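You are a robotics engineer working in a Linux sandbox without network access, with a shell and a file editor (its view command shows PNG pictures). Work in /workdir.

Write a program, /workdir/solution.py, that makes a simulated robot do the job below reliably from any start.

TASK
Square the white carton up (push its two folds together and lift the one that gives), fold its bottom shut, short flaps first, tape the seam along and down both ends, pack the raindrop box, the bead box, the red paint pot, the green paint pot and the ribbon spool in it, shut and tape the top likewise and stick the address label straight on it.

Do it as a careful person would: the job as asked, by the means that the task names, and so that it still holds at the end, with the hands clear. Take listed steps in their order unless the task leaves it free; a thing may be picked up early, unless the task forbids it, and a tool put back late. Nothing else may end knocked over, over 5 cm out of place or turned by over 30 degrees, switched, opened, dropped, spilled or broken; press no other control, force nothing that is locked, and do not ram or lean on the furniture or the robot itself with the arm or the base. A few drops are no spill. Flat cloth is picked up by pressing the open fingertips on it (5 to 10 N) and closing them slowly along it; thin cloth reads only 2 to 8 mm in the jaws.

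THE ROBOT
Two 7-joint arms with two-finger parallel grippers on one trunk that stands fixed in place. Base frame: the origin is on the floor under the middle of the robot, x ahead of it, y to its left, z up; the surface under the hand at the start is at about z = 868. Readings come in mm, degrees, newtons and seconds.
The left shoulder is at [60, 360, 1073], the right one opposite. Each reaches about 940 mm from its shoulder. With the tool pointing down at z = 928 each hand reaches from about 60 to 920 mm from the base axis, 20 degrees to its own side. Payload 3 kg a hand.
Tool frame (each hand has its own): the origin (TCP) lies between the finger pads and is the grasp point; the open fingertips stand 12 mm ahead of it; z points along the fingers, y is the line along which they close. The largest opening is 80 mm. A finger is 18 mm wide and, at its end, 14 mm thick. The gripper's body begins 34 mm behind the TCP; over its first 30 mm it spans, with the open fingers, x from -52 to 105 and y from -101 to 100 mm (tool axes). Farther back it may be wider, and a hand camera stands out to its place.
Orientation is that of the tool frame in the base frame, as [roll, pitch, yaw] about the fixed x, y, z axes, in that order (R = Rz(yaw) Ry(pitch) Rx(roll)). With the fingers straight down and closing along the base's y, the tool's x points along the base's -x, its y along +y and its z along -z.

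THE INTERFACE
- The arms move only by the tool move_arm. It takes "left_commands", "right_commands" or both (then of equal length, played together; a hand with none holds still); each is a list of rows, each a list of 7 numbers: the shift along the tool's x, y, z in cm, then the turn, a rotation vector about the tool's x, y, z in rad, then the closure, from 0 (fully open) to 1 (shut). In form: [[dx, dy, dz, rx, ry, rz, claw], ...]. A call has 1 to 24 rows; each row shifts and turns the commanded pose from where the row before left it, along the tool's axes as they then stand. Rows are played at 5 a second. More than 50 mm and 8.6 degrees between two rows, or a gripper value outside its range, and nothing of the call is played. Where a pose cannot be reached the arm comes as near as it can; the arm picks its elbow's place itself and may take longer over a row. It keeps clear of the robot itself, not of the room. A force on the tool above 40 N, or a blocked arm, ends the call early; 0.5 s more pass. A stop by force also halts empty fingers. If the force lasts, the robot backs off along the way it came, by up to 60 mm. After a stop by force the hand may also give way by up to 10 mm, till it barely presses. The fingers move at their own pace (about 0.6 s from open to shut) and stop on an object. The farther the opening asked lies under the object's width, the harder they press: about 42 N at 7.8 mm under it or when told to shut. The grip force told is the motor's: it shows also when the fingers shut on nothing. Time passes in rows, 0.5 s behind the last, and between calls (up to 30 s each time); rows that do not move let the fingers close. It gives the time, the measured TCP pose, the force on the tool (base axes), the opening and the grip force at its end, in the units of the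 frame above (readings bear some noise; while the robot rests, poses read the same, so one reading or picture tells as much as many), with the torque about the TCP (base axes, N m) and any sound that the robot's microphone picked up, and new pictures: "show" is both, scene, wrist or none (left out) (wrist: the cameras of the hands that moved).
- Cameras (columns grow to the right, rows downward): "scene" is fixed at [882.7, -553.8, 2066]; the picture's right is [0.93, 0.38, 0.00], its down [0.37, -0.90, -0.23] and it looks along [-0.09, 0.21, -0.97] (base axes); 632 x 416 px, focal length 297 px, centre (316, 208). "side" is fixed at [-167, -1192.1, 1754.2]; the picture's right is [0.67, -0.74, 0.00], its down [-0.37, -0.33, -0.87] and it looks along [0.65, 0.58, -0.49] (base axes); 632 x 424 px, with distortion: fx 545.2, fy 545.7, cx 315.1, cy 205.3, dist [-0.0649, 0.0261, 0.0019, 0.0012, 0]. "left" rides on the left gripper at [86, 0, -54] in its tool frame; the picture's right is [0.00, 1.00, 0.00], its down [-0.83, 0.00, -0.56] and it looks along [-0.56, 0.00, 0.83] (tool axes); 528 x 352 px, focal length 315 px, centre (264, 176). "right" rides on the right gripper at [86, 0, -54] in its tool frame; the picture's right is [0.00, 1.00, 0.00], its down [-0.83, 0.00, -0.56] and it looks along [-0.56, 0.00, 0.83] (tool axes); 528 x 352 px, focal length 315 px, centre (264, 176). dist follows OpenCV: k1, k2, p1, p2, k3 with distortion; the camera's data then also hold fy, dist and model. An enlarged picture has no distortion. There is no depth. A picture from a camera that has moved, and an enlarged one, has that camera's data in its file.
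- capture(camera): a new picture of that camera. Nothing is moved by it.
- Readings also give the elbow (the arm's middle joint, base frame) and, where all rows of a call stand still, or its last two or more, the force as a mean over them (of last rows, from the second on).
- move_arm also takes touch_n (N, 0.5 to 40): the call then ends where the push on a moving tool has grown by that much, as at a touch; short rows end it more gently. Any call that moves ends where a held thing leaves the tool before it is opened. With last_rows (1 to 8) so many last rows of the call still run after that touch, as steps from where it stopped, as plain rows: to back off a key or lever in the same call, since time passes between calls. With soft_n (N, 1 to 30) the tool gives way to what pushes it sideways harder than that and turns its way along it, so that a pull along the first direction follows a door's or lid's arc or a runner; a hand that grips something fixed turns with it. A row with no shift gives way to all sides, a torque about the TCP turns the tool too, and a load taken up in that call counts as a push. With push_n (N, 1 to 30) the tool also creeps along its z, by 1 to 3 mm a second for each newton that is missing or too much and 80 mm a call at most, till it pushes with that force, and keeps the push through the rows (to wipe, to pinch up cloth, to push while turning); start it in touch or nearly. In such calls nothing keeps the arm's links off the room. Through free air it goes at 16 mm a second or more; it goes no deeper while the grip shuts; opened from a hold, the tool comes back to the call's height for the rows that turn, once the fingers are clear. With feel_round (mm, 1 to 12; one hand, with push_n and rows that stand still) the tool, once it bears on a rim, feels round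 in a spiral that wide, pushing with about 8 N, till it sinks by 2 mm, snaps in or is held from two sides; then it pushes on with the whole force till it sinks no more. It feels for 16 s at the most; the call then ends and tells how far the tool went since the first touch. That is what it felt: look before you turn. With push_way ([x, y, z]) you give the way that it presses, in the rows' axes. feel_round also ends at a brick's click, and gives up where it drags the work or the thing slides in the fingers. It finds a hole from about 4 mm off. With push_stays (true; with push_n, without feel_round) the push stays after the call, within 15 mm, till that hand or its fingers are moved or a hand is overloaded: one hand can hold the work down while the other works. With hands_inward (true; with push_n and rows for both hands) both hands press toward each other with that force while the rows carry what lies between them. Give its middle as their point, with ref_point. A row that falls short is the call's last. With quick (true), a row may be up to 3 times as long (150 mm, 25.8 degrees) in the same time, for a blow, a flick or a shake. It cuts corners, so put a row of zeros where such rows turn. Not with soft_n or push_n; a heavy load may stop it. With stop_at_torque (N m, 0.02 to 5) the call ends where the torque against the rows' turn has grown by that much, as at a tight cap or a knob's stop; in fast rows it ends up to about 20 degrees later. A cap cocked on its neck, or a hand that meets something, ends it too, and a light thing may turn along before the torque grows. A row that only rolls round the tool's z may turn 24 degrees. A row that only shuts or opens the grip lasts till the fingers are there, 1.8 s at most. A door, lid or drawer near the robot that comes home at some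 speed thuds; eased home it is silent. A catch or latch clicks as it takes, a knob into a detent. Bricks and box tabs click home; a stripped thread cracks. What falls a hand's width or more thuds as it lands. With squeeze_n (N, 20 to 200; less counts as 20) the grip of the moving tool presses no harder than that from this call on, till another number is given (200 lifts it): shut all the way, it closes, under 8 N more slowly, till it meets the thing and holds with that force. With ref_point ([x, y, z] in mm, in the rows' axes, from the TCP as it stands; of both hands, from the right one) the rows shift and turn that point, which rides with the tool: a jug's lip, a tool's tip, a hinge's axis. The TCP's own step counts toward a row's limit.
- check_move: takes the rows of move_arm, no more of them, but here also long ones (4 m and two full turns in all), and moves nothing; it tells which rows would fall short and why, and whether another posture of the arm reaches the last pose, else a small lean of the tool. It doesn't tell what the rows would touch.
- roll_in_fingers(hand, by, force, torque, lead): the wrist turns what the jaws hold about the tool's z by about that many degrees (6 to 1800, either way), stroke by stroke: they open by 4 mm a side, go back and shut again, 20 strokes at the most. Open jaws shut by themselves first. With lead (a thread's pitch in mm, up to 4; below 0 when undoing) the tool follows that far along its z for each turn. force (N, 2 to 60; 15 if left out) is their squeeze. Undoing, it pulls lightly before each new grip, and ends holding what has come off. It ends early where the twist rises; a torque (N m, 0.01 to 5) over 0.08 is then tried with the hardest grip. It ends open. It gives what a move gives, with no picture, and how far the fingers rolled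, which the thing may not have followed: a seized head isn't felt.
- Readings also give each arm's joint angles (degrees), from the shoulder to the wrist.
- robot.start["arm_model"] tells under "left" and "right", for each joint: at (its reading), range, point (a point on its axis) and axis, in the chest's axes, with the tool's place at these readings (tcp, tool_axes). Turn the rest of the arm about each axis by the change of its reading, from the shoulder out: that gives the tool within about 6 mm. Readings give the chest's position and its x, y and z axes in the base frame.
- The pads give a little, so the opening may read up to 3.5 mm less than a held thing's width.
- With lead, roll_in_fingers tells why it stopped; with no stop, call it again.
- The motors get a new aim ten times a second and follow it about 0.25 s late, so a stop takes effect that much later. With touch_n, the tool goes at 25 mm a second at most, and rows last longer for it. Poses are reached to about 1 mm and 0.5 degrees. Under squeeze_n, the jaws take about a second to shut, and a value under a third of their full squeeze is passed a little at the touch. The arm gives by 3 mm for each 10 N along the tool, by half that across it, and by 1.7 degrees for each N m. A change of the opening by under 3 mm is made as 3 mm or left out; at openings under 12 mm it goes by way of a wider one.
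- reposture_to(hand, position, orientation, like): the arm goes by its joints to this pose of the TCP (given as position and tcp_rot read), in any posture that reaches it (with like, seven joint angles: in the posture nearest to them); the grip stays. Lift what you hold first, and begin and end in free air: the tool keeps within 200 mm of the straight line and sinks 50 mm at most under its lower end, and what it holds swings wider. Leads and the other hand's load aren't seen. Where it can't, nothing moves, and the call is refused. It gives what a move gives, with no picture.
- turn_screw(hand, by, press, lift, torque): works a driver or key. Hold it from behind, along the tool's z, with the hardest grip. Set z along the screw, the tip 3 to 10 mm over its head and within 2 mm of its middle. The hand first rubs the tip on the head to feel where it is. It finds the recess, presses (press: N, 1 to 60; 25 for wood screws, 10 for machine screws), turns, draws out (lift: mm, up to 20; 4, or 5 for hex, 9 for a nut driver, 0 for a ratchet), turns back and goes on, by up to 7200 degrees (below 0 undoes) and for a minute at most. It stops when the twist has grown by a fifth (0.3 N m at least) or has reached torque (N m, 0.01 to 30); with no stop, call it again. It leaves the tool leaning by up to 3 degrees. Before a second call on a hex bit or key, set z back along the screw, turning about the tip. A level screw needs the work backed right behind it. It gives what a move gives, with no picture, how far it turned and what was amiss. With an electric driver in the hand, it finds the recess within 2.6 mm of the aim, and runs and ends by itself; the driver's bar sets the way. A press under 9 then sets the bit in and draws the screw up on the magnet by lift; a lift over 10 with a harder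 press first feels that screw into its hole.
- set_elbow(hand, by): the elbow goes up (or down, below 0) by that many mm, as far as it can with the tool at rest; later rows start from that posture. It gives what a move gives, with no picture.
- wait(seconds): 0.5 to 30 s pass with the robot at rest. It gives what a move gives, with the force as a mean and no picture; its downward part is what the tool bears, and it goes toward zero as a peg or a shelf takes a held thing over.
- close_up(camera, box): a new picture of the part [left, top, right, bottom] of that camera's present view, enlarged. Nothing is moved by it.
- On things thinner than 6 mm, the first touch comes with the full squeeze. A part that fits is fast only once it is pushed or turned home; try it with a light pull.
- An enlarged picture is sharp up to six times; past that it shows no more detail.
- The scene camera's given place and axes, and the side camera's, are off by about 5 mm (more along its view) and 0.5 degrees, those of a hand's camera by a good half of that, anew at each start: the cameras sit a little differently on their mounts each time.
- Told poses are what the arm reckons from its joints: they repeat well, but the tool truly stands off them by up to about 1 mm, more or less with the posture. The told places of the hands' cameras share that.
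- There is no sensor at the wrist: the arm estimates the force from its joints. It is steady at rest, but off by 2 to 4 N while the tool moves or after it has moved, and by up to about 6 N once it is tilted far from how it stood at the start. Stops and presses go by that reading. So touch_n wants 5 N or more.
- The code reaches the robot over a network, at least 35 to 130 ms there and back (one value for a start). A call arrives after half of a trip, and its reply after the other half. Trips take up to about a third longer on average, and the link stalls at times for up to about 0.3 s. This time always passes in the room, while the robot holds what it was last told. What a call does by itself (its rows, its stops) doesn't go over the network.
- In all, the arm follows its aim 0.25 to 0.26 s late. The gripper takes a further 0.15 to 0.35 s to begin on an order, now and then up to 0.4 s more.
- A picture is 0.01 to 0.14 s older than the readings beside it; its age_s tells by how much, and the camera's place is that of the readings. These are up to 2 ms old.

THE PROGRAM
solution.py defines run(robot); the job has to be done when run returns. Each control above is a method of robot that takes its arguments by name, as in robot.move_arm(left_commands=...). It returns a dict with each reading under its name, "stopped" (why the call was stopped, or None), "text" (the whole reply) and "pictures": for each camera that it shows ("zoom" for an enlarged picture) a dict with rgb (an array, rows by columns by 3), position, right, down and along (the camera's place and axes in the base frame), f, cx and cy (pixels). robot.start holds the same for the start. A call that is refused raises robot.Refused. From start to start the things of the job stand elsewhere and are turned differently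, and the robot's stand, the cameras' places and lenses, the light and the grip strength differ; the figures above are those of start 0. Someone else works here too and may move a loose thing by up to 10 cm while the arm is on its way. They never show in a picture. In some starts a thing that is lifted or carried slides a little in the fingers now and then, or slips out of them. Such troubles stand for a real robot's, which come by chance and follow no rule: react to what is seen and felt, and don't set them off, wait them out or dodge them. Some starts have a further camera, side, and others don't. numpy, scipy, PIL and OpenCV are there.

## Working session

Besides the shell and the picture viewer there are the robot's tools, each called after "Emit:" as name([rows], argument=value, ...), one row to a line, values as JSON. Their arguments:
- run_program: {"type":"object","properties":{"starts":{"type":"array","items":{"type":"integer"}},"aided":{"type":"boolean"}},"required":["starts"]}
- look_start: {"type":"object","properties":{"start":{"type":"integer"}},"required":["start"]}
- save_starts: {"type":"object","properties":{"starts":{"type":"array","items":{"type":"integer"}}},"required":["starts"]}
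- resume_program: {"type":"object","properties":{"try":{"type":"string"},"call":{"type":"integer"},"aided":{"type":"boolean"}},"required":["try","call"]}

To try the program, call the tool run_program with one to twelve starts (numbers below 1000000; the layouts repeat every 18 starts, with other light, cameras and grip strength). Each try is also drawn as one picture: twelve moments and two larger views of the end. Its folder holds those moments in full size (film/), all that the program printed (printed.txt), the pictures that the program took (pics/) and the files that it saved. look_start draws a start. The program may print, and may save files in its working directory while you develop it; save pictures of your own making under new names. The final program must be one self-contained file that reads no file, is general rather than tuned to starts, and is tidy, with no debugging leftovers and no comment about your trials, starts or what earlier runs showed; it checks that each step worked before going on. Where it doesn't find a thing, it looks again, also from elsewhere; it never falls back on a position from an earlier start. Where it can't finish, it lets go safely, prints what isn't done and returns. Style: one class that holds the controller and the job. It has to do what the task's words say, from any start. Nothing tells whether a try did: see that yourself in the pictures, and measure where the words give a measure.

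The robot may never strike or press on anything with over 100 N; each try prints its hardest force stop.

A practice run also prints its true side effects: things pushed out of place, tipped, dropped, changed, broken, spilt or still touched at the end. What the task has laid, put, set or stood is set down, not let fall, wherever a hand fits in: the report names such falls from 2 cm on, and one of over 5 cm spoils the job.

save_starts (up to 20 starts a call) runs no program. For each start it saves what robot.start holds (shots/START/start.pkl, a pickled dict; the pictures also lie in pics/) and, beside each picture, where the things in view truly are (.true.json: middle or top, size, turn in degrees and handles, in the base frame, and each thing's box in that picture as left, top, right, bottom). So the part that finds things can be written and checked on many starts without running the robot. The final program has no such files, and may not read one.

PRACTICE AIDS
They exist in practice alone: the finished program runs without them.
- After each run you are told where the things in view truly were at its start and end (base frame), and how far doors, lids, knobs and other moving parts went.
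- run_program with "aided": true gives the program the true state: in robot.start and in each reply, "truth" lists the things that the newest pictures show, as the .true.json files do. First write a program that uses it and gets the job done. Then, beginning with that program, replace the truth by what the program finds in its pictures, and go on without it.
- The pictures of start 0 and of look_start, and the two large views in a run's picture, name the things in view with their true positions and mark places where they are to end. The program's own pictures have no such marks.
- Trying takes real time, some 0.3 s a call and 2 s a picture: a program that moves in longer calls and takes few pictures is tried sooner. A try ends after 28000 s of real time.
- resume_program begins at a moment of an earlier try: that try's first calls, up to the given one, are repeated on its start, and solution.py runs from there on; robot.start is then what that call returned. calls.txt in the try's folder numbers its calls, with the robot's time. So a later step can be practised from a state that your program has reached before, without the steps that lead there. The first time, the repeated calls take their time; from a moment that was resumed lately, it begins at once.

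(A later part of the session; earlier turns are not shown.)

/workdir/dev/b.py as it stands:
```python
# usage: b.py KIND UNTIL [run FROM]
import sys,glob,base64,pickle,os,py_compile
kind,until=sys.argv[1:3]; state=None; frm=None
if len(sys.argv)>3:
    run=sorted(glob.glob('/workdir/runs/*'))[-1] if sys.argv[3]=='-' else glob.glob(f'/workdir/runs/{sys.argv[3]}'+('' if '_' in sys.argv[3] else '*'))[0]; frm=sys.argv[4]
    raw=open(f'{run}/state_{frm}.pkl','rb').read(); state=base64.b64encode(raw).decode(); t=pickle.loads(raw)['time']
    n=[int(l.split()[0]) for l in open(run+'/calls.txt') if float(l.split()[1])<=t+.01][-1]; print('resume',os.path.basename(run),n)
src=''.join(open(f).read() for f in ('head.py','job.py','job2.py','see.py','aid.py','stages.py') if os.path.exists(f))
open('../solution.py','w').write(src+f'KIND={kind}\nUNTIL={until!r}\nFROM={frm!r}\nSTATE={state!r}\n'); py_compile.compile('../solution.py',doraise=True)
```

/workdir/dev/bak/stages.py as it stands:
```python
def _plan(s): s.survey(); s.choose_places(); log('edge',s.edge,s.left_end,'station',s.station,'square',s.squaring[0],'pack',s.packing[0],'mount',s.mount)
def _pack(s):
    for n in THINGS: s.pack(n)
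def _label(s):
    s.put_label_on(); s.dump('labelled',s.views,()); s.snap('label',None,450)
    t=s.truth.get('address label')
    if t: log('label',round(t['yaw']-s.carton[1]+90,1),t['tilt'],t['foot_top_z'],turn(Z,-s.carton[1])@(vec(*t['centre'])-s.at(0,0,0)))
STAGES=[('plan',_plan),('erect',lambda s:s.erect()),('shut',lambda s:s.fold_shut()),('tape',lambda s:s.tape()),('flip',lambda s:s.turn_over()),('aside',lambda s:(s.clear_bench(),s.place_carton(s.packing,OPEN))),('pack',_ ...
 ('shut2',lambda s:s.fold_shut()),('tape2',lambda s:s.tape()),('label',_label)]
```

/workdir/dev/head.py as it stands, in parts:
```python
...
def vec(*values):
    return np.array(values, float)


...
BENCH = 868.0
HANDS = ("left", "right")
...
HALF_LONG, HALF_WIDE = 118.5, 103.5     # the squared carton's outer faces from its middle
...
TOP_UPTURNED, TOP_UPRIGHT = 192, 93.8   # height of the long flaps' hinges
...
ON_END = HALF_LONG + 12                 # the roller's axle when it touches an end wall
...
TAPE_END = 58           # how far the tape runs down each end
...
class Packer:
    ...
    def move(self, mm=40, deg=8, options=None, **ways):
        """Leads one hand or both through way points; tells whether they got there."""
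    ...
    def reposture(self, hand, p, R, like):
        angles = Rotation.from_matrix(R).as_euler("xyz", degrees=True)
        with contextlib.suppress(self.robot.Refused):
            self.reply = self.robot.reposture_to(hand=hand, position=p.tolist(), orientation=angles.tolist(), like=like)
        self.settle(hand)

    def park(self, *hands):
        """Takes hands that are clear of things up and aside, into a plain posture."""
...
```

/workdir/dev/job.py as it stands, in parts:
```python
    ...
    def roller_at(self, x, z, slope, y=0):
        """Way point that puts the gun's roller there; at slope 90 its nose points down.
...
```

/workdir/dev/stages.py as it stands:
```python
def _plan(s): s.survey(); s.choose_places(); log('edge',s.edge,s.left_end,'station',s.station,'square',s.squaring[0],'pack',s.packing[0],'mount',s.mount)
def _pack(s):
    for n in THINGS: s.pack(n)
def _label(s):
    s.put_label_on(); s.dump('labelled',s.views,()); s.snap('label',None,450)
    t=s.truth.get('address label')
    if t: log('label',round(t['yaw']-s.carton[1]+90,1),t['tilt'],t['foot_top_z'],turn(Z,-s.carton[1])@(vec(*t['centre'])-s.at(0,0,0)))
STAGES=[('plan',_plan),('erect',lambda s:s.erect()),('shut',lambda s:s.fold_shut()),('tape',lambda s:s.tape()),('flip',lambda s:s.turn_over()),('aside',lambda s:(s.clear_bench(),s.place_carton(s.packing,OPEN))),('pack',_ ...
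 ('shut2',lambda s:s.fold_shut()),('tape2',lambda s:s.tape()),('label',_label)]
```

Emit:
run_program(starts=[27,34,36,26,39,40,41,42], aided=true)

```text
start 27: the program ran to its end; ended at 1372 s after 888 calls; force stops 0; side effects: none; picture: runs/078_start27/film.png
truly, at the start (base frame, mm): white carton middle [725.0, -197.0, 870.0], turned -104.0 degrees; raindrop box middle [730.0, 9.0, 884.0], turned 17.0 degrees; white carton inside top [687.0, -187.0, 971.0], turned -104.0 degrees; bead box middle [701.0, 164.0, 885.0], turned -5.0 degrees; red paint pot middle [647.0, 241.0, 890.0], turned 9.0 degrees; green paint pot middle [520.0, 59.0, 890.0], turned 46.0 degrees; ribbon spool middle [606.0, 117.0, 881.0], turned -147.0 degrees; address label middle [871.0, -29.0, 943.0], turned -88.0 degrees; white carton back bottom flap middle [582.0, -366.0, 881.0], turned to 0.0 degrees (shut 90.0, open 0.0); white carton right bottom flap middle [582.0, -382.0, 873.0], turned to -0.0 degrees (shut 90.0, open 0.0); white carton back wall middle [676.0, -390.0, 881.0], turned to 178.0 degrees (shut 90.0, open 0.0); white carton front bottom flap middle [632.0, -173.0, 870.0], turned to 0.0 degrees (shut 90.0, open 0.0); white carton left bottom flap middle [640.0, -159.0, 877.0], turned to 0.0 degrees (shut 90.0, open 0.0); white carton right wall middle [672.0, -405.0, 873.0], turned to 2.0 degrees (shut 90.0, open 0.0); white carton left wall middle [729.0, -182.0, 877.0], turned to 2.0 degrees (shut 90.0, open 0.0); white carton back top flap middle [769.0, -414.0, 881.0], turned to 0.0 degrees (shut 90.0, open 0.0)
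truly, at the end (base frame, mm): white carton middle [568.0, -106.0, 915.0], turned 9.0 degrees; raindrop box middle [596.0, -262.0, 891.0], turned 8.0 degrees; white carton inside top [584.0, -207.0, 876.0], turned 9.0 degrees; bead box middle [574.0, -134.0, 893.0], turned 100.0 degrees; green paint pot middle [559.0, -199.0, 898.0], turned -111.0 degrees; address label middle [579.0, -159.0, 963.0], turned -81.0 degrees; white carton left top flap middle [521.0, -215.0, 957.0], turned to 89.8 degrees (shut 90.0, open 0.0); white carton back top flap middle [597.0, -256.0, 961.0], turned to 89.7 degrees (shut 90.0, open 0.0); white carton left wall middle [471.0, -224.0, 915.0], turned to 88.3 degrees (shut 90.0, open 0.0); white carton back wall middle [605.0, -307.0, 915.0], turned to 91.7 degrees (shut 90.0, open 0.0)
truly, parts that move: white carton back bottom flap turns from 90 (shut) to 0 (open) degrees: 0 at the start, -22.1 to 90.2 on the way, 90 at the end; white carton right bottom flap turns from 90 (shut) to 0 (open) degrees: -0 at the start, -1.2 to 107.1 on the way, 89.8 at the end; white carton back wall turns from 90 (shut) to 0 (open) degrees: 178 at the start, 76.1 to 178 on the way, 91.7 at the end; white carton front bottom flap turns from 90 (shut) to 0 (open) degrees: 0 at the start, -21.6 to 90.2 on the way, 90 at the end; white carton left bottom flap turns from 90 (shut) to 0 (open) degrees: 0 at the start, -0.3 to 107.2 on the way, 89.8 at the end; white carton right wall turns from 90 (shut) to 0 (open) degrees: 2 at the start, 2 to 103.9 on the way, 88.3 at the end; white carton left wall turns from 90 (shut) to 0 (open) degrees: 2 at the start, 2 to 103.9 on the way, 88.3 at the end; white carton back top flap turns from 90 (shut) to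 0 (open) degrees: 0 at the start, -17.6 to 90.2 on the way, 89.7 at the end

start 34: the program ran to its end; ended at 1611 s after 1037 calls; force stops 0; side effects: none; picture: runs/078_start34/film.png
truly, at the start (base frame, mm): white carton middle [659.0, -290.0, 870.0], turned -108.0 degrees; raindrop box middle [674.0, 168.0, 884.0], turned -52.0 degrees; white carton inside top [622.0, -278.0, 971.0], turned -108.0 degrees; bead box middle [566.0, 32.0, 885.0], turned 126.0 degrees; red paint pot middle [486.0, -194.0, 890.0], turned -109.0 degrees; green paint pot middle [567.0, -48.0, 890.0], turned -76.0 degrees; ribbon spool middle [653.0, -52.0, 881.0], turned -156.0 degrees; address label middle [805.0, -77.0, 943.0], turned -84.0 degrees; white carton left bottom flap middle [576.0, -247.0, 877.0], turned to 0.0 degrees (shut 90.0, open 0.0); white carton front bottom flap middle [568.0, -261.0, 870.0], turned to 0.0 degrees (shut 90.0, open 0.0); white carton back bottom flap middle [506.0, -451.0, 881.0], turned to 0.0 degrees (shut 90.0, open 0.0); white carton right bottom flap middle [505.0, -466.0, 873.0], turned to -0.0 degrees (shut 90.0, open 0.0); white carton left wall middle [664.0, -276.0, 877.0], turned to 2.0 degrees (shut 90.0, open 0.0); white carton back wall middle [598.0, -480.0, 881.0], turned to 178.0 degrees (shut 90.0, open 0.0); white carton right wall middle [593.0, -495.0, 873.0], turned to 2.0 degrees (shut 90.0, open 0.0); white carton left top flap middle [752.0, -304.0, 877.0], turned to 0.0 degrees (shut 90.0, open 0.0)
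truly, at the end (base frame, mm): white carton middle [526.0, -132.0, 915.0], turned 11.0 degrees; raindrop box middle [564.0, -285.0, 891.0], turned -169.0 degrees; white carton inside top [546.0, -231.0, 876.0], turned 11.0 degrees; bead box middle [537.0, -159.0, 893.0], turned -78.0 degrees; red paint pot middle [575.0, -215.0, 898.0], turned -51.0 degrees; green paint pot middle [527.0, -226.0, 898.0], turned 122.0 degrees; ribbon spool middle [561.0, -268.0, 920.0], turned 115.0 degrees; address label middle [805.0, -77.0, 943.0], turned -84.0 degrees; white carton left top flap middle [484.0, -242.0, 957.0], turned to 90.0 degrees (shut 90.0, open 0.0); white carton back top flap middle [562.0, -280.0, 961.0], turned to 89.9 degrees (shut 90.0, open 0.0); white carton left wall middle [434.0, -254.0, 915.0], turned to 88.2 degrees (shut 90.0, open 0.0); white carton back wall middle [572.0, -330.0, 915.0], turned to 91.8 degrees (shut 90.0, open 0.0); open cardboard box middle [717.0, 478.0, 988.0], turned -87.0 degrees; white carton front top flap middle [536.0, -181.0, 961.0], turned to 90.2 degrees (shut 90.0, open 0.0); white carton left bottom flap middle [484.0, -242.0, 873.0], turned to 89.8 degrees (shut 90.0, open 0.0); white carton right top flap middle [614.0, -219.0, 957.0], turned to 90.0 degrees (shut 90.0, open 0.0)
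truly, parts that move: white carton left bottom flap turns from 90 (shut) to 0 (open) degrees: 0 at the start, -1.4 to 107.5 on the way, 89.8 at the end; white carton front bottom flap turns from 90 (shut) to 0 (open) degrees: 0 at the start, -22.5 to 90.2 on the way, 90 at the end; white carton back bottom flap turns from 90 (shut) to 0 (open) degrees: 0 at the start, -19.9 to 90.2 on the way, 90 at the end; white carton right bottom flap turns from 90 (shut) to 0 (open) degrees: -0 at the start, -1.4 to 106.3 on the way, 89.8 at the end; white carton left wall turns from 90 (shut) to 0 (open) degrees: 2 at the start, 2 to 102.8 on the way, 88.2 at the end; white carton back wall turns from 90 (shut) to 0 (open) degrees: 178 at the start, 77.2 to 178 on the way, 91.8 at the end; white carton right wall turns from 90 (shut) to 0 (open) degrees: 2 at the start, 2 to 102.8 on the way, 88.2 at the end; white carton left top flap turns from 90 (shut) to 0 (open) degrees: 0 at the start, 0 to 103.1 on the way, 90 at the end
STUCK tape2 could not tape the seam

start 36: the program ran to its end; ended at 1610 s after 1034 calls; force stops 0; side effects: none; picture: runs/078_start36/film.png
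truly, at the start (base frame, mm): raindrop box middle [727.0, -8.0, 884.0], turned -114.0 degrees; white carton inside top [670.0, -180.0, 971.0], turned -90.0 degrees; bead box middle [681.0, 227.0, 885.0], turned -100.0 degrees; red paint pot middle [606.0, 247.0, 890.0], turned -168.0 degrees; green paint pot middle [767.0, 183.0, 890.0], turned 91.0 degrees; ribbon spool middle [631.0, -23.0, 881.0], turned -124.0 degrees; address label middle [858.0, 50.0, 943.0], turned -90.0 degrees; white carton left bottom flap middle [618.0, -165.0, 877.0], turned to 0.0 degrees (shut 90.0, open 0.0); white carton back bottom flap middle [614.0, -380.0, 881.0], turned to 0.0 degrees (shut 90.0, open 0.0); white carton front bottom flap middle [614.0, -180.0, 870.0], turned to 0.0 degrees (shut 90.0, open 0.0); white carton right bottom flap middle [618.0, -395.0, 873.0], turned to -0.0 degrees (shut 90.0, open 0.0); white carton left wall middle [710.0, -165.0, 877.0], turned to 2.0 degrees (shut 90.0, open 0.0); white carton back wall middle [710.0, -380.0, 881.0], turned to 178.0 degrees (shut 90.0, open 0.0); white carton right wall middle [710.0, -395.0, 873.0], turned to 2.0 degrees (shut 90.0, open 0.0); white carton left top flap middle [802.0, -165.0, 877.0], turned to 0.0 degrees (shut 90.0, open 0.0); white carton back top flap middle [806.0, -380.0, 881.0], turned to 0.0 degrees (shut 90.0, open 0.0)
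truly, at the end (base frame, mm): white carton middle [628.0, -40.0, 915.0], turned 7.0 degrees; raindrop box middle [646.0, -192.0, 891.0], turned 7.0 degrees; white carton inside top [640.0, -141.0, 876.0], turned 7.0 degrees; bead box middle [631.0, -67.0, 893.0], turned 97.0 degrees; red paint pot middle [663.0, -126.0, 898.0], turned -144.0 degrees; green paint pot middle [612.0, -131.0, 898.0], turned -97.0 degrees; ribbon spool middle [647.0, -178.0, 920.0], turned -97.0 degrees; address label middle [632.0, -91.0, 963.0], turned -83.0 degrees
truly, parts that move: white carton left bottom flap turns from 90 (shut) to 0 (open) degrees: 0 at the start, 0 to 107 on the way, 89.8 at the end; white carton back bottom flap turns from 90 (shut) to 0 (open) degrees: 0 at the start, -23.5 to 90.2 on the way, 90 at the end; white carton front bottom flap turns from 90 (shut) to 0 (open) degrees: 0 at the start, -21.9 to 90.2 on the way, 90 at the end; white carton right bottom flap turns from 90 (shut) to 0 (open) degrees: -0 at the start, -0.6 to 107 on the way, 89.8 at the end; white carton left wall turns from 90 (shut) to 0 (open) degrees: 2 at the start, 2 to 104.3 on the way, 90 at the end; white carton back wall turns from 90 (shut) to 0 (open) degrees: 178 at the start, 75.7 to 178 on the way, 90 at the end; white carton right wall turns from 90 (shut) to 0 (open) degrees: 2 at the start, 2 to 104.3 on the way, 90 at the end; white carton left top flap turns from 90 (shut) to 0 (open) degrees: 0 at the start, 0 to 103.1 on the way, 89.8 at the end

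start 26: the program ran to its end; ended at 411 s after 266 calls; force stops 0; side effects: none; picture: runs/078_start26/film.png
truly, at the start (base frame, mm): white carton middle [560.0, -280.0, 870.0], turned -90.0 degrees; raindrop box middle [450.0, 10.0, 884.0], turned -150.0 degrees; white carton inside top [520.0, -280.0, 971.0], turned -90.0 degrees; bead box middle [606.0, -15.0, 885.0], turned -148.0 degrees; red paint pot middle [426.0, 121.0, 890.0], turned 10.0 degrees; green paint pot middle [607.0, 82.0, 890.0], turned 20.0 degrees; ribbon spool middle [508.0, 117.0, 881.0], turned 32.0 degrees; address label middle [708.0, -50.0, 943.0], turned -90.0 degrees; white carton left bottom flap middle [468.0, -265.0, 877.0], turned to 0.0 degrees (shut 90.0, open 0.0); white carton front bottom flap middle [464.0, -280.0, 870.0], turned to 0.0 degrees (shut 90.0, open 0.0); white carton back bottom flap middle [464.0, -480.0, 881.0], turned to 0.0 degrees (shut 90.0, open 0.0); white carton right bottom flap middle [468.0, -495.0, 873.0], turned to -0.0 degrees (shut 90.0, open 0.0); white carton left wall middle [560.0, -265.0, 877.0], turned to 2.0 degrees (shut 90.0, open 0.0); white carton back wall middle [560.0, -480.0, 881.0], turned to 178.0 degrees (shut 90.0, open 0.0); white carton right wall middle [560.0, -495.0, 873.0], turned to 2.0 degrees (shut 90.0, open 0.0); label feeder middle [731.0, -50.0, 905.0], turned -90.0 degrees
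truly, at the end (base frame, mm): white carton middle [487.0, -174.0, 1014.0], turned -162.0 degrees; raindrop box middle [414.0, 16.0, 884.0], turned -90.0 degrees; white carton inside top [519.0, -270.0, 1054.0], turned -162.0 degrees; bead box middle [521.0, 16.0, 885.0], turned -180.0 degrees; red paint pot middle [426.0, 121.0, 890.0], turned 10.0 degrees; green paint pot middle [607.0, 82.0, 890.0], turned 20.0 degrees; ribbon spool middle [508.0, 117.0, 881.0], turned 32.0 degrees; address label middle [708.0, -50.0, 943.0], turned -90.0 degrees; white carton front bottom flap middle [499.0, -212.0, 1091.0], turned to 52.6 degrees (shut 90.0, open 0.0); white carton right bottom flap middle [454.0, -293.0, 1058.0], turned to 88.5 degrees (shut 90.0, open 0.0); white carton back bottom flap middle [535.0, -335.0, 1096.0], turned to 44.3 degrees (shut 90.0, open 0.0); white carton left bottom flap middle [579.0, -249.0, 1057.0], turned to 88.8 degrees (shut 90.0, open 0.0); white carton right wall middle [406.0, -308.0, 1014.0], turned to 88.7 degrees (shut 90.0, open 0.0); white carton back wall middle [547.0, -368.0, 1014.0], turned to 91.3 degrees (shut 90.0, open 0.0); white carton left wall middle [628.0, -234.0, 1014.0], turned to 88.7 degrees (shut 90.0, open 0.0); white carton right top flap middle [406.0, -307.0, 922.0], turned to 0.0 degrees (shut 90.0, open 0.0)
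truly, parts that move: white carton left bottom flap turns from 90 (shut) to 0 (open) degrees: 0 at the start, 0 to 106.5 on the way, 88.8 at the end; white carton front bottom flap turns from 90 (shut) to 0 (open) degrees: 0 at the start, -22.8 to 90 on the way, 52.6 at the end; white carton back bottom flap turns from 90 (shut) to 0 (open) degrees: 0 at the start, -24.6 to 90 on the way, 44.3 at the end; white carton right bottom flap turns from 90 (shut) to 0 (open) degrees: -0 at the start, -1 to 106.4 on the way, 88.5 at the end; white carton left wall turns from 90 (shut) to 0 (open) degrees: 2 at the start, 2 to 104.3 on the way, 88.7 at the end; white carton back wall turns from 90 (shut) to 0 (open) degrees: 178 at the start, 75.7 to 178 on the way, 91.3 at the end; white carton right wall turns from 90 (shut) to 0 (open) degrees: 2 at the start, 2 to 104.3 on the way, 88.7 at the end; white carton back top flap turns from 90 (shut) to 0 (open) degrees: 0 at the start, -1.2 to 1.8 on the way, 1.2 at the end
STUCK shut a place is out of reach

start 39: the program ran to its end; ended at 1647 s after 1020 calls; force stops 0; side effects: none; picture: runs/078_start39/film.png
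truly, at the start (base frame, mm): raindrop box middle [646.0, -61.0, 884.0], turned -24.0 degrees; white carton inside top [571.0, -243.0, 971.0], turned -93.0 degrees; bead box middle [727.0, 41.0, 885.0], turned -145.0 degrees; red paint pot middle [523.0, -15.0, 890.0], turned -58.0 degrees; green paint pot middle [520.0, 229.0, 890.0], turned -169.0 degrees; ribbon spool middle [517.0, 145.0, 881.0], turned -143.0 degrees; address label middle [816.0, -88.0, 943.0], turned -86.0 degrees; white carton back bottom flap middle [504.0, -440.0, 881.0], turned to 0.0 degrees (shut 90.0, open 0.0); white carton left bottom flap middle [519.0, -225.0, 877.0], turned to 0.0 degrees (shut 90.0, open 0.0); white carton right bottom flap middle [507.0, -455.0, 873.0], turned to -0.0 degrees (shut 90.0, open 0.0); white carton front bottom flap middle [514.0, -240.0, 870.0], turned to 0.0 degrees (shut 90.0, open 0.0); white carton back wall middle [600.0, -445.0, 881.0], turned to 178.0 degrees (shut 90.0, open 0.0); white carton left wall middle [611.0, -230.0, 877.0], turned to 2.0 degrees (shut 90.0, open 0.0); white carton back top flap middle [696.0, -449.0, 881.0], turned to 0.0 degrees (shut 90.0, open 0.0); white carton left top flap middle [703.0, -235.0, 877.0], turned to 0.0 degrees (shut 90.0, open 0.0); white carton front top flap middle [707.0, -250.0, 870.0], turned to 0.0 degrees (shut 90.0, open 0.0)
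truly, at the end (base frame, mm): white carton middle [530.0, -135.0, 915.0], turned 11.0 degrees; raindrop box middle [561.0, -288.0, 891.0], turned -169.0 degrees; white carton inside top [549.0, -235.0, 876.0], turned 11.0 degrees; bead box middle [537.0, -161.0, 893.0], turned 101.0 degrees; red paint pot middle [573.0, -217.0, 898.0], turned 69.0 degrees; green paint pot middle [523.0, -226.0, 898.0], turned -81.0 degrees; ribbon spool middle [558.0, -271.0, 920.0], turned 139.0 degrees; address label middle [816.0, -88.0, 943.0], turned -86.0 degrees; white carton left top flap middle [487.0, -246.0, 957.0], turned to 90.0 degrees (shut 90.0, open 0.0); white carton back top flap middle [564.0, -285.0, 961.0], turned to 89.9 degrees (shut 90.0, open 0.0); white carton left wall middle [437.0, -257.0, 915.0], turned to 88.4 degrees (shut 90.0, open 0.0); white carton back wall middle [574.0, -334.0, 915.0], turned to 91.6 degrees (shut 90.0, open 0.0); open cardboard box middle [717.0, 528.0, 988.0], turned -87.0 degrees; white carton front top flap middle [540.0, -185.0, 961.0], turned to 90.2 degrees (shut 90.0, open 0.0); white carton left bottom flap middle [487.0, -246.0, 873.0], turned to 89.8 degrees (shut 90.0, open 0.0); white carton right top flap middle [617.0, -224.0, 957.0], turned to 90.0 degrees (shut 90.0, open 0.0)
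truly, parts that move: white carton back bottom flap turns from 90 (shut) to 0 (open) degrees: 0 at the start, -23.9 to 90.2 on the way, 90 at the end; white carton left bottom flap turns from 90 (shut) to 0 (open) degrees: 0 at the start, 0 to 107.5 on the way, 89.8 at the end; white carton right bottom flap turns from 90 (shut) to 0 (open) degrees: -0 at the start, -0 to 107.5 on the way, 89.8 at the end; white carton front bottom flap turns from 90 (shut) to 0 (open) degrees: 0 at the start, -24.3 to 90.2 on the way, 90 at the end; white carton back wall turns from 90 (shut) to 0 (open) degrees: 178 at the start, 74.8 to 178 on the way, 91.6 at the end; white carton left wall turns from 90 (shut) to 0 (open) degrees: 2 at the start, 2 to 105.2 on the way, 88.4 at the end; white carton back top flap turns from 90 (shut) to 0 (open) degrees: 0 at the start, -17.3 to 90.2 on the way, 89.9 at the end; white carton left top flap turns from 90 (shut) to 0 (open) degrees: 0 at the start, 0 to 103.2 on the way, 90 at the end
STUCK tape2 could not tape the seam

start 40: the program ran to its end; ended at 1826 s after 1162 calls; force stops 0; side effects: none; picture: runs/078_start40/film.png
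truly, at the start (base frame, mm): white carton middle [543.0, -219.0, 870.0], turned -70.0 degrees; raindrop box middle [488.0, 1.0, 884.0], turned 112.0 degrees; white carton inside top [506.0, -233.0, 971.0], turned -70.0 degrees; bead box middle [730.0, 78.0, 885.0], turned -44.0 degrees; red paint pot middle [597.0, -11.0, 890.0], turned 131.0 degrees; green paint pot middle [773.0, -174.0, 890.0], turned -84.0 degrees; ribbon spool middle [619.0, 100.0, 881.0], turned -98.0 degrees; address label middle [754.0, -50.0, 943.0], turned -90.0 degrees; white carton back bottom flap middle [523.0, -440.0, 881.0], turned to 0.0 degrees (shut 90.0, open 0.0); white carton right bottom flap middle [532.0, -453.0, 873.0], turned to -0.0 degrees (shut 90.0, open 0.0); white carton back wall middle [613.0, -407.0, 881.0], turned to 178.0 degrees (shut 90.0, open 0.0); white carton left bottom flap middle [452.0, -237.0, 877.0], turned to 0.0 degrees (shut 90.0, open 0.0); white carton front bottom flap middle [453.0, -253.0, 870.0], turned to 0.0 degrees (shut 90.0, open 0.0); white carton left wall middle [538.0, -205.0, 877.0], turned to 2.0 degrees (shut 90.0, open 0.0); label feeder middle [777.0, -50.0, 905.0], turned -90.0 degrees; white carton back top flap middle [704.0, -373.0, 881.0], turned to 0.0 degrees (shut 90.0, open 0.0)
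truly, at the end (base frame, mm): white carton middle [537.0, -122.0, 915.0], turned 12.0 degrees; raindrop box middle [570.0, -272.0, 891.0], turned -168.0 degrees; white carton inside top [559.0, -221.0, 876.0], turned 12.0 degrees; bead box middle [545.0, -150.0, 893.0], turned 102.0 degrees; red paint pot middle [581.0, -207.0, 898.0], turned -82.0 degrees; green paint pot middle [533.0, -217.0, 898.0], turned 159.0 degrees; ribbon spool middle [567.0, -257.0, 920.0], turned 176.0 degrees; address label middle [754.0, -50.0, 943.0], turned -90.0 degrees; white carton left top flap middle [494.0, -235.0, 957.0], turned to 90.0 degrees (shut 90.0, open 0.0); white carton back top flap middle [569.0, -272.0, 961.0], turned to 89.9 degrees (shut 90.0, open 0.0); white carton left wall middle [444.0, -246.0, 915.0], turned to 90.0 degrees (shut 90.0, open 0.0); white carton back wall middle [580.0, -321.0, 915.0], turned to 90.0 degrees (shut 90.0, open 0.0); open cardboard box middle [723.0, 480.0, 988.0], turned -86.0 degrees; white carton front top flap middle [548.0, -172.0, 961.0], turned to 90.2 degrees (shut 90.0, open 0.0); white carton left bottom flap middle [494.0, -235.0, 873.0], turned to 89.8 degrees (shut 90.0, open 0.0)
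truly, parts that move: white carton back bottom flap turns from 90 (shut) to 0 (open) degrees: 0 at the start, -21.7 to 90.2 on the way, 90 at the end; white carton right bottom flap turns from 90 (shut) to 0 (open) degrees: -0 at the start, -1.4 to 105.8 on the way, 89.8 at the end; white carton back wall turns from 90 (shut) to 0 (open) degrees: 178 at the start, 86.9 to 178 on the way, 90 at the end; white carton left bottom flap turns from 90 (shut) to 0 (open) degrees: 0 at the start, -1.4 to 106.7 on the way, 89.8 at the end; white carton front bottom flap turns from 90 (shut) to 0 (open) degrees: 0 at the start, -20.1 to 90.2 on the way, 90 at the end; white carton left wall turns from 90 (shut) to 0 (open) degrees: 2 at the start, 2 to 93.1 on the way, 90 at the end; white carton back top flap turns from 90 (shut) to 0 (open) degrees: 0 at the start, -17.7 to 90.2 on the way, 89.9 at the end; white carton left top flap turns from 90 (shut) to 0 (open) degrees: 0 at the start, 0 to 103.2 on the way, 90 at the end
STUCK tape2 could not tape the seam

start 41: the program ran to its end; ended at 1654 s after 1045 calls; force stops 0; side effects: none; picture: runs/078_start41/film.png
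truly, at the start (base frame, mm): raindrop box middle [563.0, -57.0, 884.0], turned 42.0 degrees; white carton inside top [518.0, -240.0, 971.0], turned -89.0 degrees; bead box middle [551.0, 173.0, 885.0], turned 36.0 degrees; red paint pot middle [422.0, -64.0, 890.0], turned -17.0 degrees; green paint pot middle [499.0, 43.0, 890.0], turned 160.0 degrees; ribbon spool middle [631.0, 45.0, 881.0], turned 176.0 degrees; address label middle [730.0, 11.0, 943.0], turned -106.0 degrees; white carton back top flap middle [659.0, -436.0, 881.0], turned to 0.0 degrees (shut 90.0, open 0.0); white carton back wall middle [562.0, -438.0, 881.0], turned to 178.0 degrees (shut 90.0, open 0.0); white carton left top flap middle [649.0, -221.0, 877.0], turned to 0.0 degrees (shut 90.0, open 0.0); white carton front top flap middle [654.0, -236.0, 870.0], turned to 0.0 degrees (shut 90.0, open 0.0); white carton left wall middle [557.0, -223.0, 877.0], turned to 2.0 degrees (shut 90.0, open 0.0); white carton right wall middle [563.0, -454.0, 873.0], turned to 2.0 degrees (shut 90.0, open 0.0); white carton back bottom flap middle [466.0, -441.0, 881.0], turned to 0.0 degrees (shut 90.0, open 0.0); white carton left bottom flap middle [465.0, -226.0, 877.0], turned to 0.0 degrees (shut 90.0, open 0.0); white carton front bottom flap middle [461.0, -241.0, 870.0], turned to 0.0 degrees (shut 90.0, open 0.0)
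truly, at the end (base frame, mm): white carton middle [513.0, -97.0, 915.0], turned 14.0 degrees; raindrop box middle [551.0, -251.0, 891.0], turned 14.0 degrees; white carton inside top [537.0, -195.0, 876.0], turned 14.0 degrees; bead box middle [520.0, -122.0, 893.0], turned 104.0 degrees; red paint pot middle [560.0, -173.0, 898.0], turned 73.0 degrees; green paint pot middle [505.0, -186.0, 898.0], turned -49.0 degrees; ribbon spool middle [547.0, -235.0, 920.0], turned 100.0 degrees; address label middle [730.0, 11.0, 943.0], turned -106.0 degrees; open cardboard box middle [667.0, 528.0, 988.0], turned -87.0 degrees; white carton left top flap middle [475.0, -209.0, 957.0], turned to 90.0 degrees (shut 90.0, open 0.0); white carton back top flap middle [555.0, -244.0, 961.0], turned to 89.9 degrees (shut 90.0, open 0.0); white carton left wall middle [427.0, -223.0, 915.0], turned to 88.3 degrees (shut 90.0, open 0.0); white carton back wall middle [567.0, -293.0, 915.0], turned to 91.7 degrees (shut 90.0, open 0.0); red tape gun middle [570.0, -629.0, 897.0], turned 14.0 degrees
truly, parts that move: white carton back top flap turns from 90 (shut) to 0 (open) degrees: 0 at the start, -16.9 to 90.2 on the way, 89.9 at the end; white carton back wall turns from 90 (shut) to 0 (open) degrees: 178 at the start, 77.7 to 178 on the way, 91.7 at the end; white carton left top flap turns from 90 (shut) to 0 (open) degrees: 0 at the start, 0 to 103.2 on the way, 90 at the end; white carton front top flap turns from 90 (shut) to 0 (open) degrees: 0 at the start, -17.5 to 90.2 on the way, 90.2 at the end; white carton left wall turns from 90 (shut) to 0 (open) degrees: 2 at the start, 2 to 102.3 on the way, 88.3 at the end; white carton right wall turns from 90 (shut) to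 0 (open) degrees: 2 at the start, 2 to 102.3 on the way, 88.3 at the end; white carton back bottom flap turns from 90 (shut) to 0 (open) degrees: 0 at the start, -21.4 to 90.2 on the way, 90 at the end; white carton left bottom flap turns from 90 (shut) to 0 (open) degrees: 0 at the start, -1.5 to 107 on the way, 89.8 at the end
STUCK tape2 could not tape the seam

start 42: the program ran to its end; ended at 1332 s after 841 calls; force stops 0; side effects: none; picture: runs/078_start42/film.png
truly, at the start (base frame, mm): white carton middle [501.0, -162.0, 870.0], turned -83.0 degrees; raindrop box middle [562.0, 49.0, 884.0], turned 16.0 degrees; white carton inside top [462.0, -167.0, 971.0], turned -83.0 degrees; bead box middle [624.0, 167.0, 885.0], turned 13.0 degrees; red paint pot middle [436.0, 92.0, 890.0], turned -82.0 degrees; green paint pot middle [586.0, 300.0, 890.0], turned -89.0 degrees; ribbon spool middle [449.0, 185.0, 881.0], turned 75.0 degrees; address label middle [749.0, 120.0, 943.0], turned -64.0 degrees; white carton left top flap middle [591.0, -136.0, 877.0], turned to 0.0 degrees (shut 90.0, open 0.0); white carton front top flap middle [597.0, -150.0, 870.0], turned to 0.0 degrees (shut 90.0, open 0.0); white carton back top flap middle [621.0, -349.0, 881.0], turned to 0.0 degrees (shut 90.0, open 0.0); white carton left wall middle [500.0, -147.0, 877.0], turned to 2.0 degrees (shut 90.0, open 0.0); white carton back wall middle [525.0, -360.0, 881.0], turned to 178.0 degrees (shut 90.0, open 0.0); white carton right wall middle [527.0, -376.0, 873.0], turned to 2.0 degrees (shut 90.0, open 0.0); white carton left bottom flap middle [408.0, -158.0, 877.0], turned to 0.0 degrees (shut 90.0, open 0.0); white carton front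 bottom flap middle [406.0, -174.0, 870.0], turned to 0.0 degrees (shut 90.0, open 0.0)
truly, at the end (base frame, mm): white carton middle [505.0, -50.0, 915.0], turned 19.0 degrees; raindrop box middle [556.0, -198.0, 891.0], turned 19.0 degrees; white carton inside top [538.0, -147.0, 876.0], turned 19.0 degrees; bead box middle [514.0, -76.0, 893.0], turned 109.0 degrees; red paint pot middle [558.0, -126.0, 898.0], turned -18.0 degrees; green paint pot middle [510.0, -143.0, 898.0], turned 106.0 degrees; ribbon spool middle [550.0, -182.0, 920.0], turned 4.0 degrees; address label middle [514.0, -101.0, 963.0], turned -71.0 degrees; red tape gun middle [565.0, -542.0, 897.0], turned 8.0 degrees; open cardboard box middle [667.0, 628.0, 988.0], turned -87.0 degrees; white carton left top flap middle [475.0, -168.0, 957.0], turned to 89.8 degrees (shut 90.0, open 0.0); white carton back top flap middle [554.0, -195.0, 961.0], turned to 89.6 degrees (shut 90.0, open 0.0); white carton left wall middle [427.0, -184.0, 915.0], turned to 89.9 degrees (shut 90.0, open 0.0); white carton back wall middle [570.0, -243.0, 915.0], turned to 90.1 degrees (shut 90.0, open 0.0)
truly, parts that move: white carton left top flap turns from 90 (shut) to 0 (open) degrees: 0 at the start, 0 to 103.2 on the way, 89.8 at the end; white carton front top flap turns from 90 (shut) to 0 (open) degrees: 0 at the start, -17.7 to 90.2 on the way, 90.1 at the end; white carton back top flap turns from 90 (shut) to 0 (open) degrees: 0 at the start, -17.1 to 90.2 on the way, 89.6 at the end; white carton left wall turns from 90 (shut) to 0 (open) degrees: 2 at the start, 2 to 103.2 on the way, 89.9 at the end; white carton back wall turns from 90 (shut) to 0 (open) degrees: 178 at the start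, 76.8 to 178 on the way, 90.1 at the end; white carton right wall turns from 90 (shut) to 0 (open) degrees: 2 at the start, 2 to 103.2 on the way, 89.9 at the end; white carton left bottom flap turns from 90 (shut) to 0 (open) degrees: 0 at the start, -0.8 to 106.5 on the way, 89.8 at the end; white carton front bottom flap turns from 90 (shut) to 0 (open) degrees: 0 at the start, -22 to 90.2 on the way, 90 at the end
```

```bash
cd /workdir/dev; ./T 8; for k in 34 39 40 41; do echo $k; grep -h "set_elbow\|roll_on_end R\[ *[23]\|roll_tape R\[ *[2345]" ../runs/078_start$k/log.txt | cut -d'|' -f1 | tr -s ' ' | cut -c1-120 | sed -n '11,19p'; done
```

```text
## 078_start26
erect SEE red paint pot 1 [-9.8 5.2 -0. ] (([416.2, 126.2]), 0.0)
erect SEE raindrop box 1 [1.5 -2.2 -2.5] (([415.5, 13.8]), -2.5)
shut SEE carton 2 [1.2 -7. -0.4] (([494.9, -272.5]), 91.6)
shut 411 even_flaps.hold_flaps L[456 -256 1203] F[2 -1 2] w80 q[55 34 14 53 -34 89 83] e[180 145 1288] SHORT (row 10: the arm would meet the other arm; sho
shut STUCK shut a place is out of reach
## 078_start27
plan SEE bead box 6 [6.6 -2.3 -84.9] (([707.6, 161.7]), 0.1)
plan SEE red paint pot 6 [-16.9 -5.2 -0. ] (([630.1, 235.8]), 0.0)
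aside SEE bead box 1 None None
label label 0.6 0 [963.0, 963.0] [0.7 46.6 1.2]
## 078_start34
erect SEE red paint pot 1 [-10.8 -2.2 -0. ] (([475.2, -196.2]), 0.0)
aside SEE carton 2 [0.4 8.4 0.4] (([532. , -166.1]), 88.4)
shut2 SEE carton 2 [0.7 8.2 0.3] (([532.4, -166.4]), 88.3)
tape2 NOTE tape does not show
tape2 STUCK tape2 could not tape the seam
## 078_start36
pack NOTE moved ribbon spool [56. 45. 0.] to [837. 322. 881.] tilt 0 hands [109 986]
pack NOTE not inside ribbon spool [-19.3 3.3 242. ] 8.0 1
pack SEE ribbon spool 1 [12. 72. -0.] (([863., 369.]), 0.0)
pack SEE ribbon spool 1 None None
pack 1084 put_in.take L[828 292 1094] F[0 0 1] w64 SHORT (row 2: the arm is stretched; short by 37.0 mm and 0.0 degrees) 
label label -0.1 0 [963.0, 963.0] [-0.8 49.6 1.2]
## 078_start39
erect SEE bead box 1 [-0.6 -1.6 2.6] (([726.4, 39.4]), -52.4)
aside SEE red paint pot 1 [-7.3 4.9 -0. ] (([460.7, 35.9]), 0.0)
tape2 NOTE tape does not show
tape2 STUCK tape2 could not tape the seam
## 078_start40
erect SEE red paint pot 1 [-6.6 3.7 0. ] (([459.4, 141.7]), 0.0)
shut SEE carton 2 [-23.4 -2.2 0.1] (([541., -229.]), 11.1)
pack SEE raindrop box 1 [-1.8 -0.1 2.5] (([465.2, 44.9]), 2.5)
pack NOTE moved green paint pot [-39. 41. 0.] to [502. 238. 890.] tilt 0 hands [93 802]
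pack 980 put_in.travel L[490 104 1110] F[2 3 -2] w31 heard=thud STOP stopped in row 6 (left hand): the held thing left the tool; the commanded pose i 
pack NOTE not inside green paint pot [250.3 56. 22. ] 12.0 0
pack 1041 attempt.put_in L[531 -192 945] F[1 3 2] w39 STOP stopped in row 5 (left hand): the force on the tool changed by as much as was as 
tape2 NOTE tape does not show
tape2 STUCK tape2 could not tape the seam
## 078_start41
aside 668 attempt.carry_by_flaps L[412 -138 1038] F[2 -2 1] w3 R[607 -258 1040] F[-1 0 -2] w4 SHORT (row 3: the arm would meet the other arm; short by 4.0 m
aside NOTE setback a place is out of reach
shut2 1004 attempt.grip_flaps R[602 -255 1075] F[1 -2 -1] w44 STOP stopped in row 3 (right hand): the arm was blocked (forearm on the other arm); t 
shut2 NOTE setback stopped in row 3 (right hand): the arm was blocked (forearm on the other arm); the commanded pose is now the measured one
shut2 1006 place_carton.withdraw L[404 -143 1030] F[2 1 1] w44 SHORT (row 4: the arm would meet the other arm; short by 13.0 mm and 0.0 degrees) 
shut2 1009 park.rise L[404 -142 1064] F[2 0 -1] w44 SHORT (row 2: the arm would meet the other arm; short by 11.0 mm and 0.0 degrees) 
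tape2 NOTE tape does not show
tape2 STUCK tape2 could not tape the seam
## 078_start42
shut 339 fold_long_flaps.press L[472 -79 1114] F[2 2 4] w0 SHORT (row 3: the arm would meet the other arm; short by 3.0 mm and 2.0 degrees) 
label label 0.1 0 [963.0, 963.0] [-4.4 50.2 1.2]
34
1244 attempt.roll_tape R[ 271 -284 1084] F[2 1 4] w24 q[-55 -14 28 156 48 129 -39] e[ 87 -329 1397] 
1245 attempt.roll_tape R[ 267 -285 1072] F[4 2 3] w26 q[-55 -13 28 157 47 126 -42] e[ 92 -337 1397] 
1246 roll_tape.roll_on_end R[ 266 -285 1060] F[5 1 7] w28 
1250 roll_tape.roll_on_end R[ 280 -282 1017] F[ 2 -4 0] w28 heard=snap 
1253 attempt.roll_tape R[ 324 -274 1066] F[ 0 -2 -4] w24 q[-52 -2 29 151 55 122 -16] e[ 129 -383 1391] 
1254 attempt.roll_tape R[ 310 -277 1106] F[ 0 -2 -3] w22 q[-58 -13 30 157 61 130 14] e[ 94 -336 1397] 
1339 attempt.roll_tape R[ 443 -535 1034] F[ 0 0 -5] w22 q[-62 29 25 102 25 123 -6] e[ 194 -536 1313] 
1384 attempt.roll_tape R[ 548 -227 1158] F[ 1 -1 4] w22 q[-48 14 40 122 80 109 44] e[ 194 -431 1362] 
1394 attempt.roll_tape R[ 272 -280 1083] F[ 3 -1 2] w23 q[-55 -15 28 157 49 128 -39] e[ 86 -328 1397] heard=rip 
39
1274 attempt.roll_tape R[ 274 -290 1081] F[ 4 -3 1] w22 q[-46 -12 18 156 47 126 -37] e[ 85 -348 1398] 
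1275 attempt.roll_tape R[ 270 -291 1068] F[4 1 7] w24 q[-46 -11 18 157 46 124 -40] e[ 90 -354 1398] 
1276 roll_tape.roll_on_end R[ 270 -290 1057] F[3 0 5] w26 
1282 roll_tape.roll_on_end R[ 283 -289 1013] F[-4 -3 -4] w23 
1285 attempt.roll_tape R[ 327 -280 1062] F[-2 -4 -6] w22 q[-43 -1 19 151 54 121 -16] e[ 130 -388 1391] 
1287 attempt.roll_tape R[ 313 -282 1102] F[-2 -2 -5] w22 q[-45 -11 16 156 60 127 15] e[ 88 -355 1398] heard=snap 
1373 attempt.roll_tape R[ 441 -535 1034] F[-2 -2 -4] w22 q[-48 26 9 102 28 126 -12] e[ 214 -511 1319] 
1418 attempt.roll_tape R[ 548 -236 1157] F[-1 -4 5] w22 q[-32 12 22 121 81 113 44] e[ 198 -412 1365] 
1429 attempt.roll_tape R[ 273 -291 1082] F[ 0 -3 0] w22 q[-41 -12 13 156 47 126 -37] e[ 81 -354 1399] 
40
1450 attempt.roll_tape R[ 280 -280 1081] F[-1 3 -4] w22 q[-53 -12 28 155 50 127 -39] e[ 92 -337 1397] heard=rip 
1451 attempt.roll_tape R[ 277 -280 1070] F[2 4 1] w24 q[-53 -11 28 156 48 125 -41] e[ 97 -344 1397] 
1452 roll_tape.roll_on_end R[ 277 -280 1058] F[3 4 1] w26 
1462 roll_tape.roll_on_end R[ 303 -275 1015] F[-2 2 -5] w25 
1466 attempt.roll_tape R[ 334 -269 1064] F[-1 2 -5] w25 q[-50 -1 28 150 56 121 -16] e[ 133 -386 1390] 
1467 attempt.roll_tape R[ 320 -272 1105] F[ 0 2 -5] w22 q[-56 -11 29 156 62 129 15] e[ 97 -342 1397] heard=snap 
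1555 attempt.roll_tape R[ 443 -525 1033] F[ 0 2 -4] w22 q[-60 27 25 104 26 122 -7] e[ 194 -528 1319] 
1599 attempt.roll_tape R[ 555 -222 1160] F[1 2 5] w22 q[-45 15 37 120 80 109 45] e[ 199 -429 1361] 
1609 attempt.roll_tape R[ 280 -279 1080] F[ 1 2 -5] w22 q[-53 -13 28 155 50 127 -39] e[ 91 -337 1397] heard=rip 
41
1296 attempt.roll_tape R[ 262 -263 1082] F[ 2 0 -2] w22 q[-37 -15 14 159 50 125 -36] e[ 68 -340 1399] 
1297 attempt.roll_tape R[ 257 -264 1070] F[ 2 2 -1] w25 q[-37 -13 14 159 48 123 -40] e[ 75 -346 1399] 
1298 roll_tape.roll_on_end R[ 257 -263 1058] F[4 2 0] w26 
1302 roll_tape.roll_on_end R[ 271 -260 1016] F[ 0 -1 -3] w25 
1305 attempt.roll_tape R[ 315 -250 1064] F[ 0 -1 -6] w25 q[-34 -3 15 153 57 120 -16] e[ 122 -376 1393] 
1307 attempt.roll_tape R[ 300 -253 1104] F[-1 -1 -6] w22 q[-39 -13 15 159 62 127 16] e[ 75 -344 1399] heard=snap 
1390 attempt.roll_tape R[ 391 -500 1034] F[ 2 0 -4] w22 q[-40 17 0 116 28 123 -17] e[ 192 -471 1350] 
1430 attempt.roll_tape R[ 538 -196 1160] F[1 0 3] w22 q[-25 10 18 123 84 113 44] e[ 195 -394 1368] 
1440 attempt.roll_tape R[ 264 -262 1082] F[ 1 1 -5] w22 q[-29 -14 6 159 50 123 -36] e[ 63 -351 1399] 
```

```bash
cd /workdir/dev; grep -n "elbow" ../runs/078_start34/calls.txt | cut -c1-300; grep -B8 -A2 "^1384 attempt" ../runs/078_start34/log.txt | cut -d'|' -f1 | tr -s ' ' | cut -c1-150; ls ../runs/078_start34 | grep -v "^v\|^a\|state"; ./G 078_start26 shut | tail -12 | cut -c1-200
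```

```text
373:373 581.1 s set_elbow
777:777 1234.1 s set_elbow
882:882 1384.5 s set_elbow
990:990 1536.8 s set_elbow
1378 roll_tape.feel L[ 534 -148 980] F[-1 1 7] w0 
1379 roll_tape.feel L[ 534 -148 980] F[-2 1 9] w0 
1380 roll_tape.feel L[ 534 -148 979] F[-2 1 11] w0 
1381 roll_tape.feel L[ 534 -148 979] F[-2 2 13] w0 
1381 roll_tape.feel L[ 534 -148 979] F[-3 2 17] w0 
1382 roll_tape.feel L[ 534 -148 978] F[-3 2 19] w0 
1383 roll_tape.feel L[ 534 -148 978] F[-3 2 21] w0 
1384 roll_tape.feel L[ 534 -148 978] F[-4 2 24] w0 
1384 attempt.roll_tape R[ 548 -227 1158] F[ 1 -1 4] w22 q[-48 14 40 122 80 109 44] e[ 194 -431 1362] 
1385 roll_tape.roll_on_top R[ 544 -228 1158] F[ 3 -1 0] w22 heard=rip 
1387 roll_tape.roll_on_top R[ 513 -233 1158] F[3 0 9] w22 heard=rip 
calls.txt
film
film.png
log.txt
pics
printed.txt
solution.py
387 fold_long_flaps.press R[561 -319 1094] F[-3 -5 9] w0 | C[487 -174 1014] y-162 t90 lb90 fb90 bb69 rb90 lw88
388 fold_long_flaps.press R[561 -316 1079] F[-1 -3 11] w0 | C[487 -174 1014] y-162 t90 lb90 fb90 bb90 rb90 lw88
391 attempt.fold_long_flaps L[446 -156 1178] F[3 2 2] w0 R[577 -395 1177] F[0 -2 1] w0 | C[487 -174 1014] y-162 t90 lb89 fb53 bb44 rb88 lw89
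395 search.park L[380 479 1230] F[1 1 2] w0 R[381 -479 1231] F[1 2 0] w0 
397 park.reposture R[380 -481 1230] F[0 1 1] w0 q[-13 -39 -4 131 -3 87 -17] e[-73 -335 1370] 
402 search.look L[381 -90 1273] F[1 1 2] w80 R[380 -452 1271] F[1 -1 1] w80 
405 search.park L[380 480 1230] F[2 2 0] w80 R[380 -480 1230] F[1 1 2] w80 
SEE carton 2 [-2.3 -3.2 0.2] (array([516.2, -273.9]), 18.2)
SKEW -1.0 [49.3 45.4] C[487 -174 1014] y-162 t90 lb89 fb53 bb44 rb88 lw89
408 even_flaps.hold_flaps L[640 80 1209] F[1 0 1] w80 q[18 16 9 76 -2 87 27] e[217 295 1352] 
411 even_flaps.hold_flaps L[456 -256 1203] F[2 -1 2] w80 q[55 34 14 53 -34 89 83] e[180 145 1288] SHORT (row 10: the arm would meet the other arm; short by 12.0 mm and 1.0 degrees) 
STUCK shut a place is out of reach
```

```bash
cd /workdir/dev; for r in ../runs/06[2-9]_* ../runs/07[0-8]_*; do grep -h "STOP\|SHORT" $r/log.txt | grep "roll_tape\|hold_flaps\|[0-9] tape " | grep -i "left hand\|other arm" | cut -d'|' -f1 | tr -s ' ' | sed "s/^/$(basename $r) /; s/stopped in row//; s/the force on the tool passed its limit//" | cut -c1-170 | head -2; done; grep -h "^edge" ../runs/075_start{27,34,19}/log.txt | cut -c1-80; grep -h "hold_flaps L" ../runs/075_start27/log.txt | cut -d'|' -f1 | tail -2
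```

```text
072_start19 475 roll_tape.roll_on_end R[ 733 -163 1182] F[ 1 -3 -5] w22 STOP  1 (left hand): the arm was blocked (hand on something outside); t 
073_start23 1192 attempt.roll_tape R[ 684 -162 1104] F[-2 0 -3] w22 STOP  7 (left hand):  at 48 N (th 
073_start23 1276 attempt.roll_tape R[ 701 -158 1086] F[-1 0 -3] w22 STOP  7 (left hand):  at 40 N (th 
073_start28 1143 attempt.roll_tape R[ 734 -155 1087] F[-1 0 -2] w22 STOP  7 (left hand):  at 40 N (th 
073_start28 1227 attempt.roll_tape R[ 721 -154 1088] F[-1 -1 -3] w22 STOP  7 (left hand):  at 40 N (th 
075_start19 1175 hold_flaps.feel L[ 477 -223 990] F[-3 -3 4] w65 STOP  1 (left hand):  at 41 N (th 
075_start20 540 hold_flaps.feel L[ 463 -225 1089] F[-3 -1 4] w66 STOP  1 (left hand):  at 40 N (th 
075_start20 614 hold_flaps.feel L[ 454 -256 1091] F[-3 -1 4] w65 STOP  1 (left hand):  at 40 N (th 
075_start27 1205 hold_flaps.feel L[ 490 -230 1001] F[-4 2 8] w52 STOP  1 (left hand):  at 42 N (th 
075_start28 450 hold_flaps.feel L[ 489 -199 1091] F[ 1 -1 4] w65 STOP  1 (left hand):  at 40 N (th 
075_start34 1206 attempt.roll_tape R[ 695 -199 1095] F[ 0 -1 -3] w22 q[ -2 42 -4 83 90 119 49] e[ 335 -379 1248] STOP  7 (left hand):  at 40 N (th 
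075_start34 1285 attempt.roll_tape R[ 684 -195 1122] F[ 2 -3 0] w22 q[ 1 40 -8 85 93 122 48] e[ 326 -368 1263] STOP  6 (left hand):  at 51 N (th 
077_start27 494 hold_flaps.feel L[ 473 -200 1094] F[-2 1 5] w56 STOP  1 (left hand):  at 40 N (th 
077_start27 572 hold_flaps.feel L[ 474 -237 1094] F[-1 2 4] w55 STOP  1 (left hand):  at 40 N (th 
077_start36 500 hold_flaps.feel L[ 541 -146 1094] F[-2 0 4] w57 STOP  1 (left hand):  at 42 N (th 
077_start36 576 hold_flaps.feel L[ 539 -182 1096] F[-1 0 6] w47 STOP  1 (left hand):  at 41 N (th 
078_start26 411 even_flaps.hold_flaps L[ 456 -256 1203] F[ 2 -1 2] w80 q[ 55 34 14 53 -34 89 83] e[ 180 145 1288] SHORT (row 10: the arm would meet the other arm; short b
edge 470.0 381.0 station (array([ 602., -180.,  868.]), 8.2) square [ 570.  -133
edge 422.0 273.0 station (array([ 558., -235.,  868.]), 10.399999999999999) squa
edge 426.0 321.0 station (array([ 574., -195.,  868.]), 10.4) square [ 526.  -14
1198 even_flaps.hold_flaps L[ 490 -227 1055] F[-2  2  1] w79 
1201 even_flaps.hold_flaps L[ 491 -228  998] F[-1  3 35] w55 
```

```bash
cd /workdir/dev; cp stages.py stages.keep; cat >> stages.py <<'EOF'
def _exp(s):
    s.park(*HANDS); s.top=TOP_UPRIGHT
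    def q(n): print(n,np.round(s.reply['right_joint angles']).astype(int),np.round(s.reply['right_elbow']).astype(int),np.round(s.reply['right_position'],1))
    s.carton=vec(546,-225,BENCH),12
    for at,by in ((85,100),(20,100),(85,12),(-20,-10)):
        w=s.roller_at(ON_END+10,-TAPE_END,90); s.reposture('right',w[0],w[1],[-30,48,36,85,72,96,56]); q('far')
        s.move(right=[s.roller_at(ON_END,20,86),s.roller_at(at,12,86)]); q(at)
        s.reply=s.robot.set_elbow(hand='right',by=by); q(by); print(s.reply['text'][:200].replace('\n',' / '))
        s.move(right=[s.roller_at(-HALF_LONG,12,86),s.roller_at(-ON_END-9,-4,27)]); q('near')
        s.move(right=[s.roller_at(0,60,80)])
STAGES=[('exp',_exp)]
EOF
python3 b.py Dev exp; cp stages.keep stages.py
```

```text
(no output)
```

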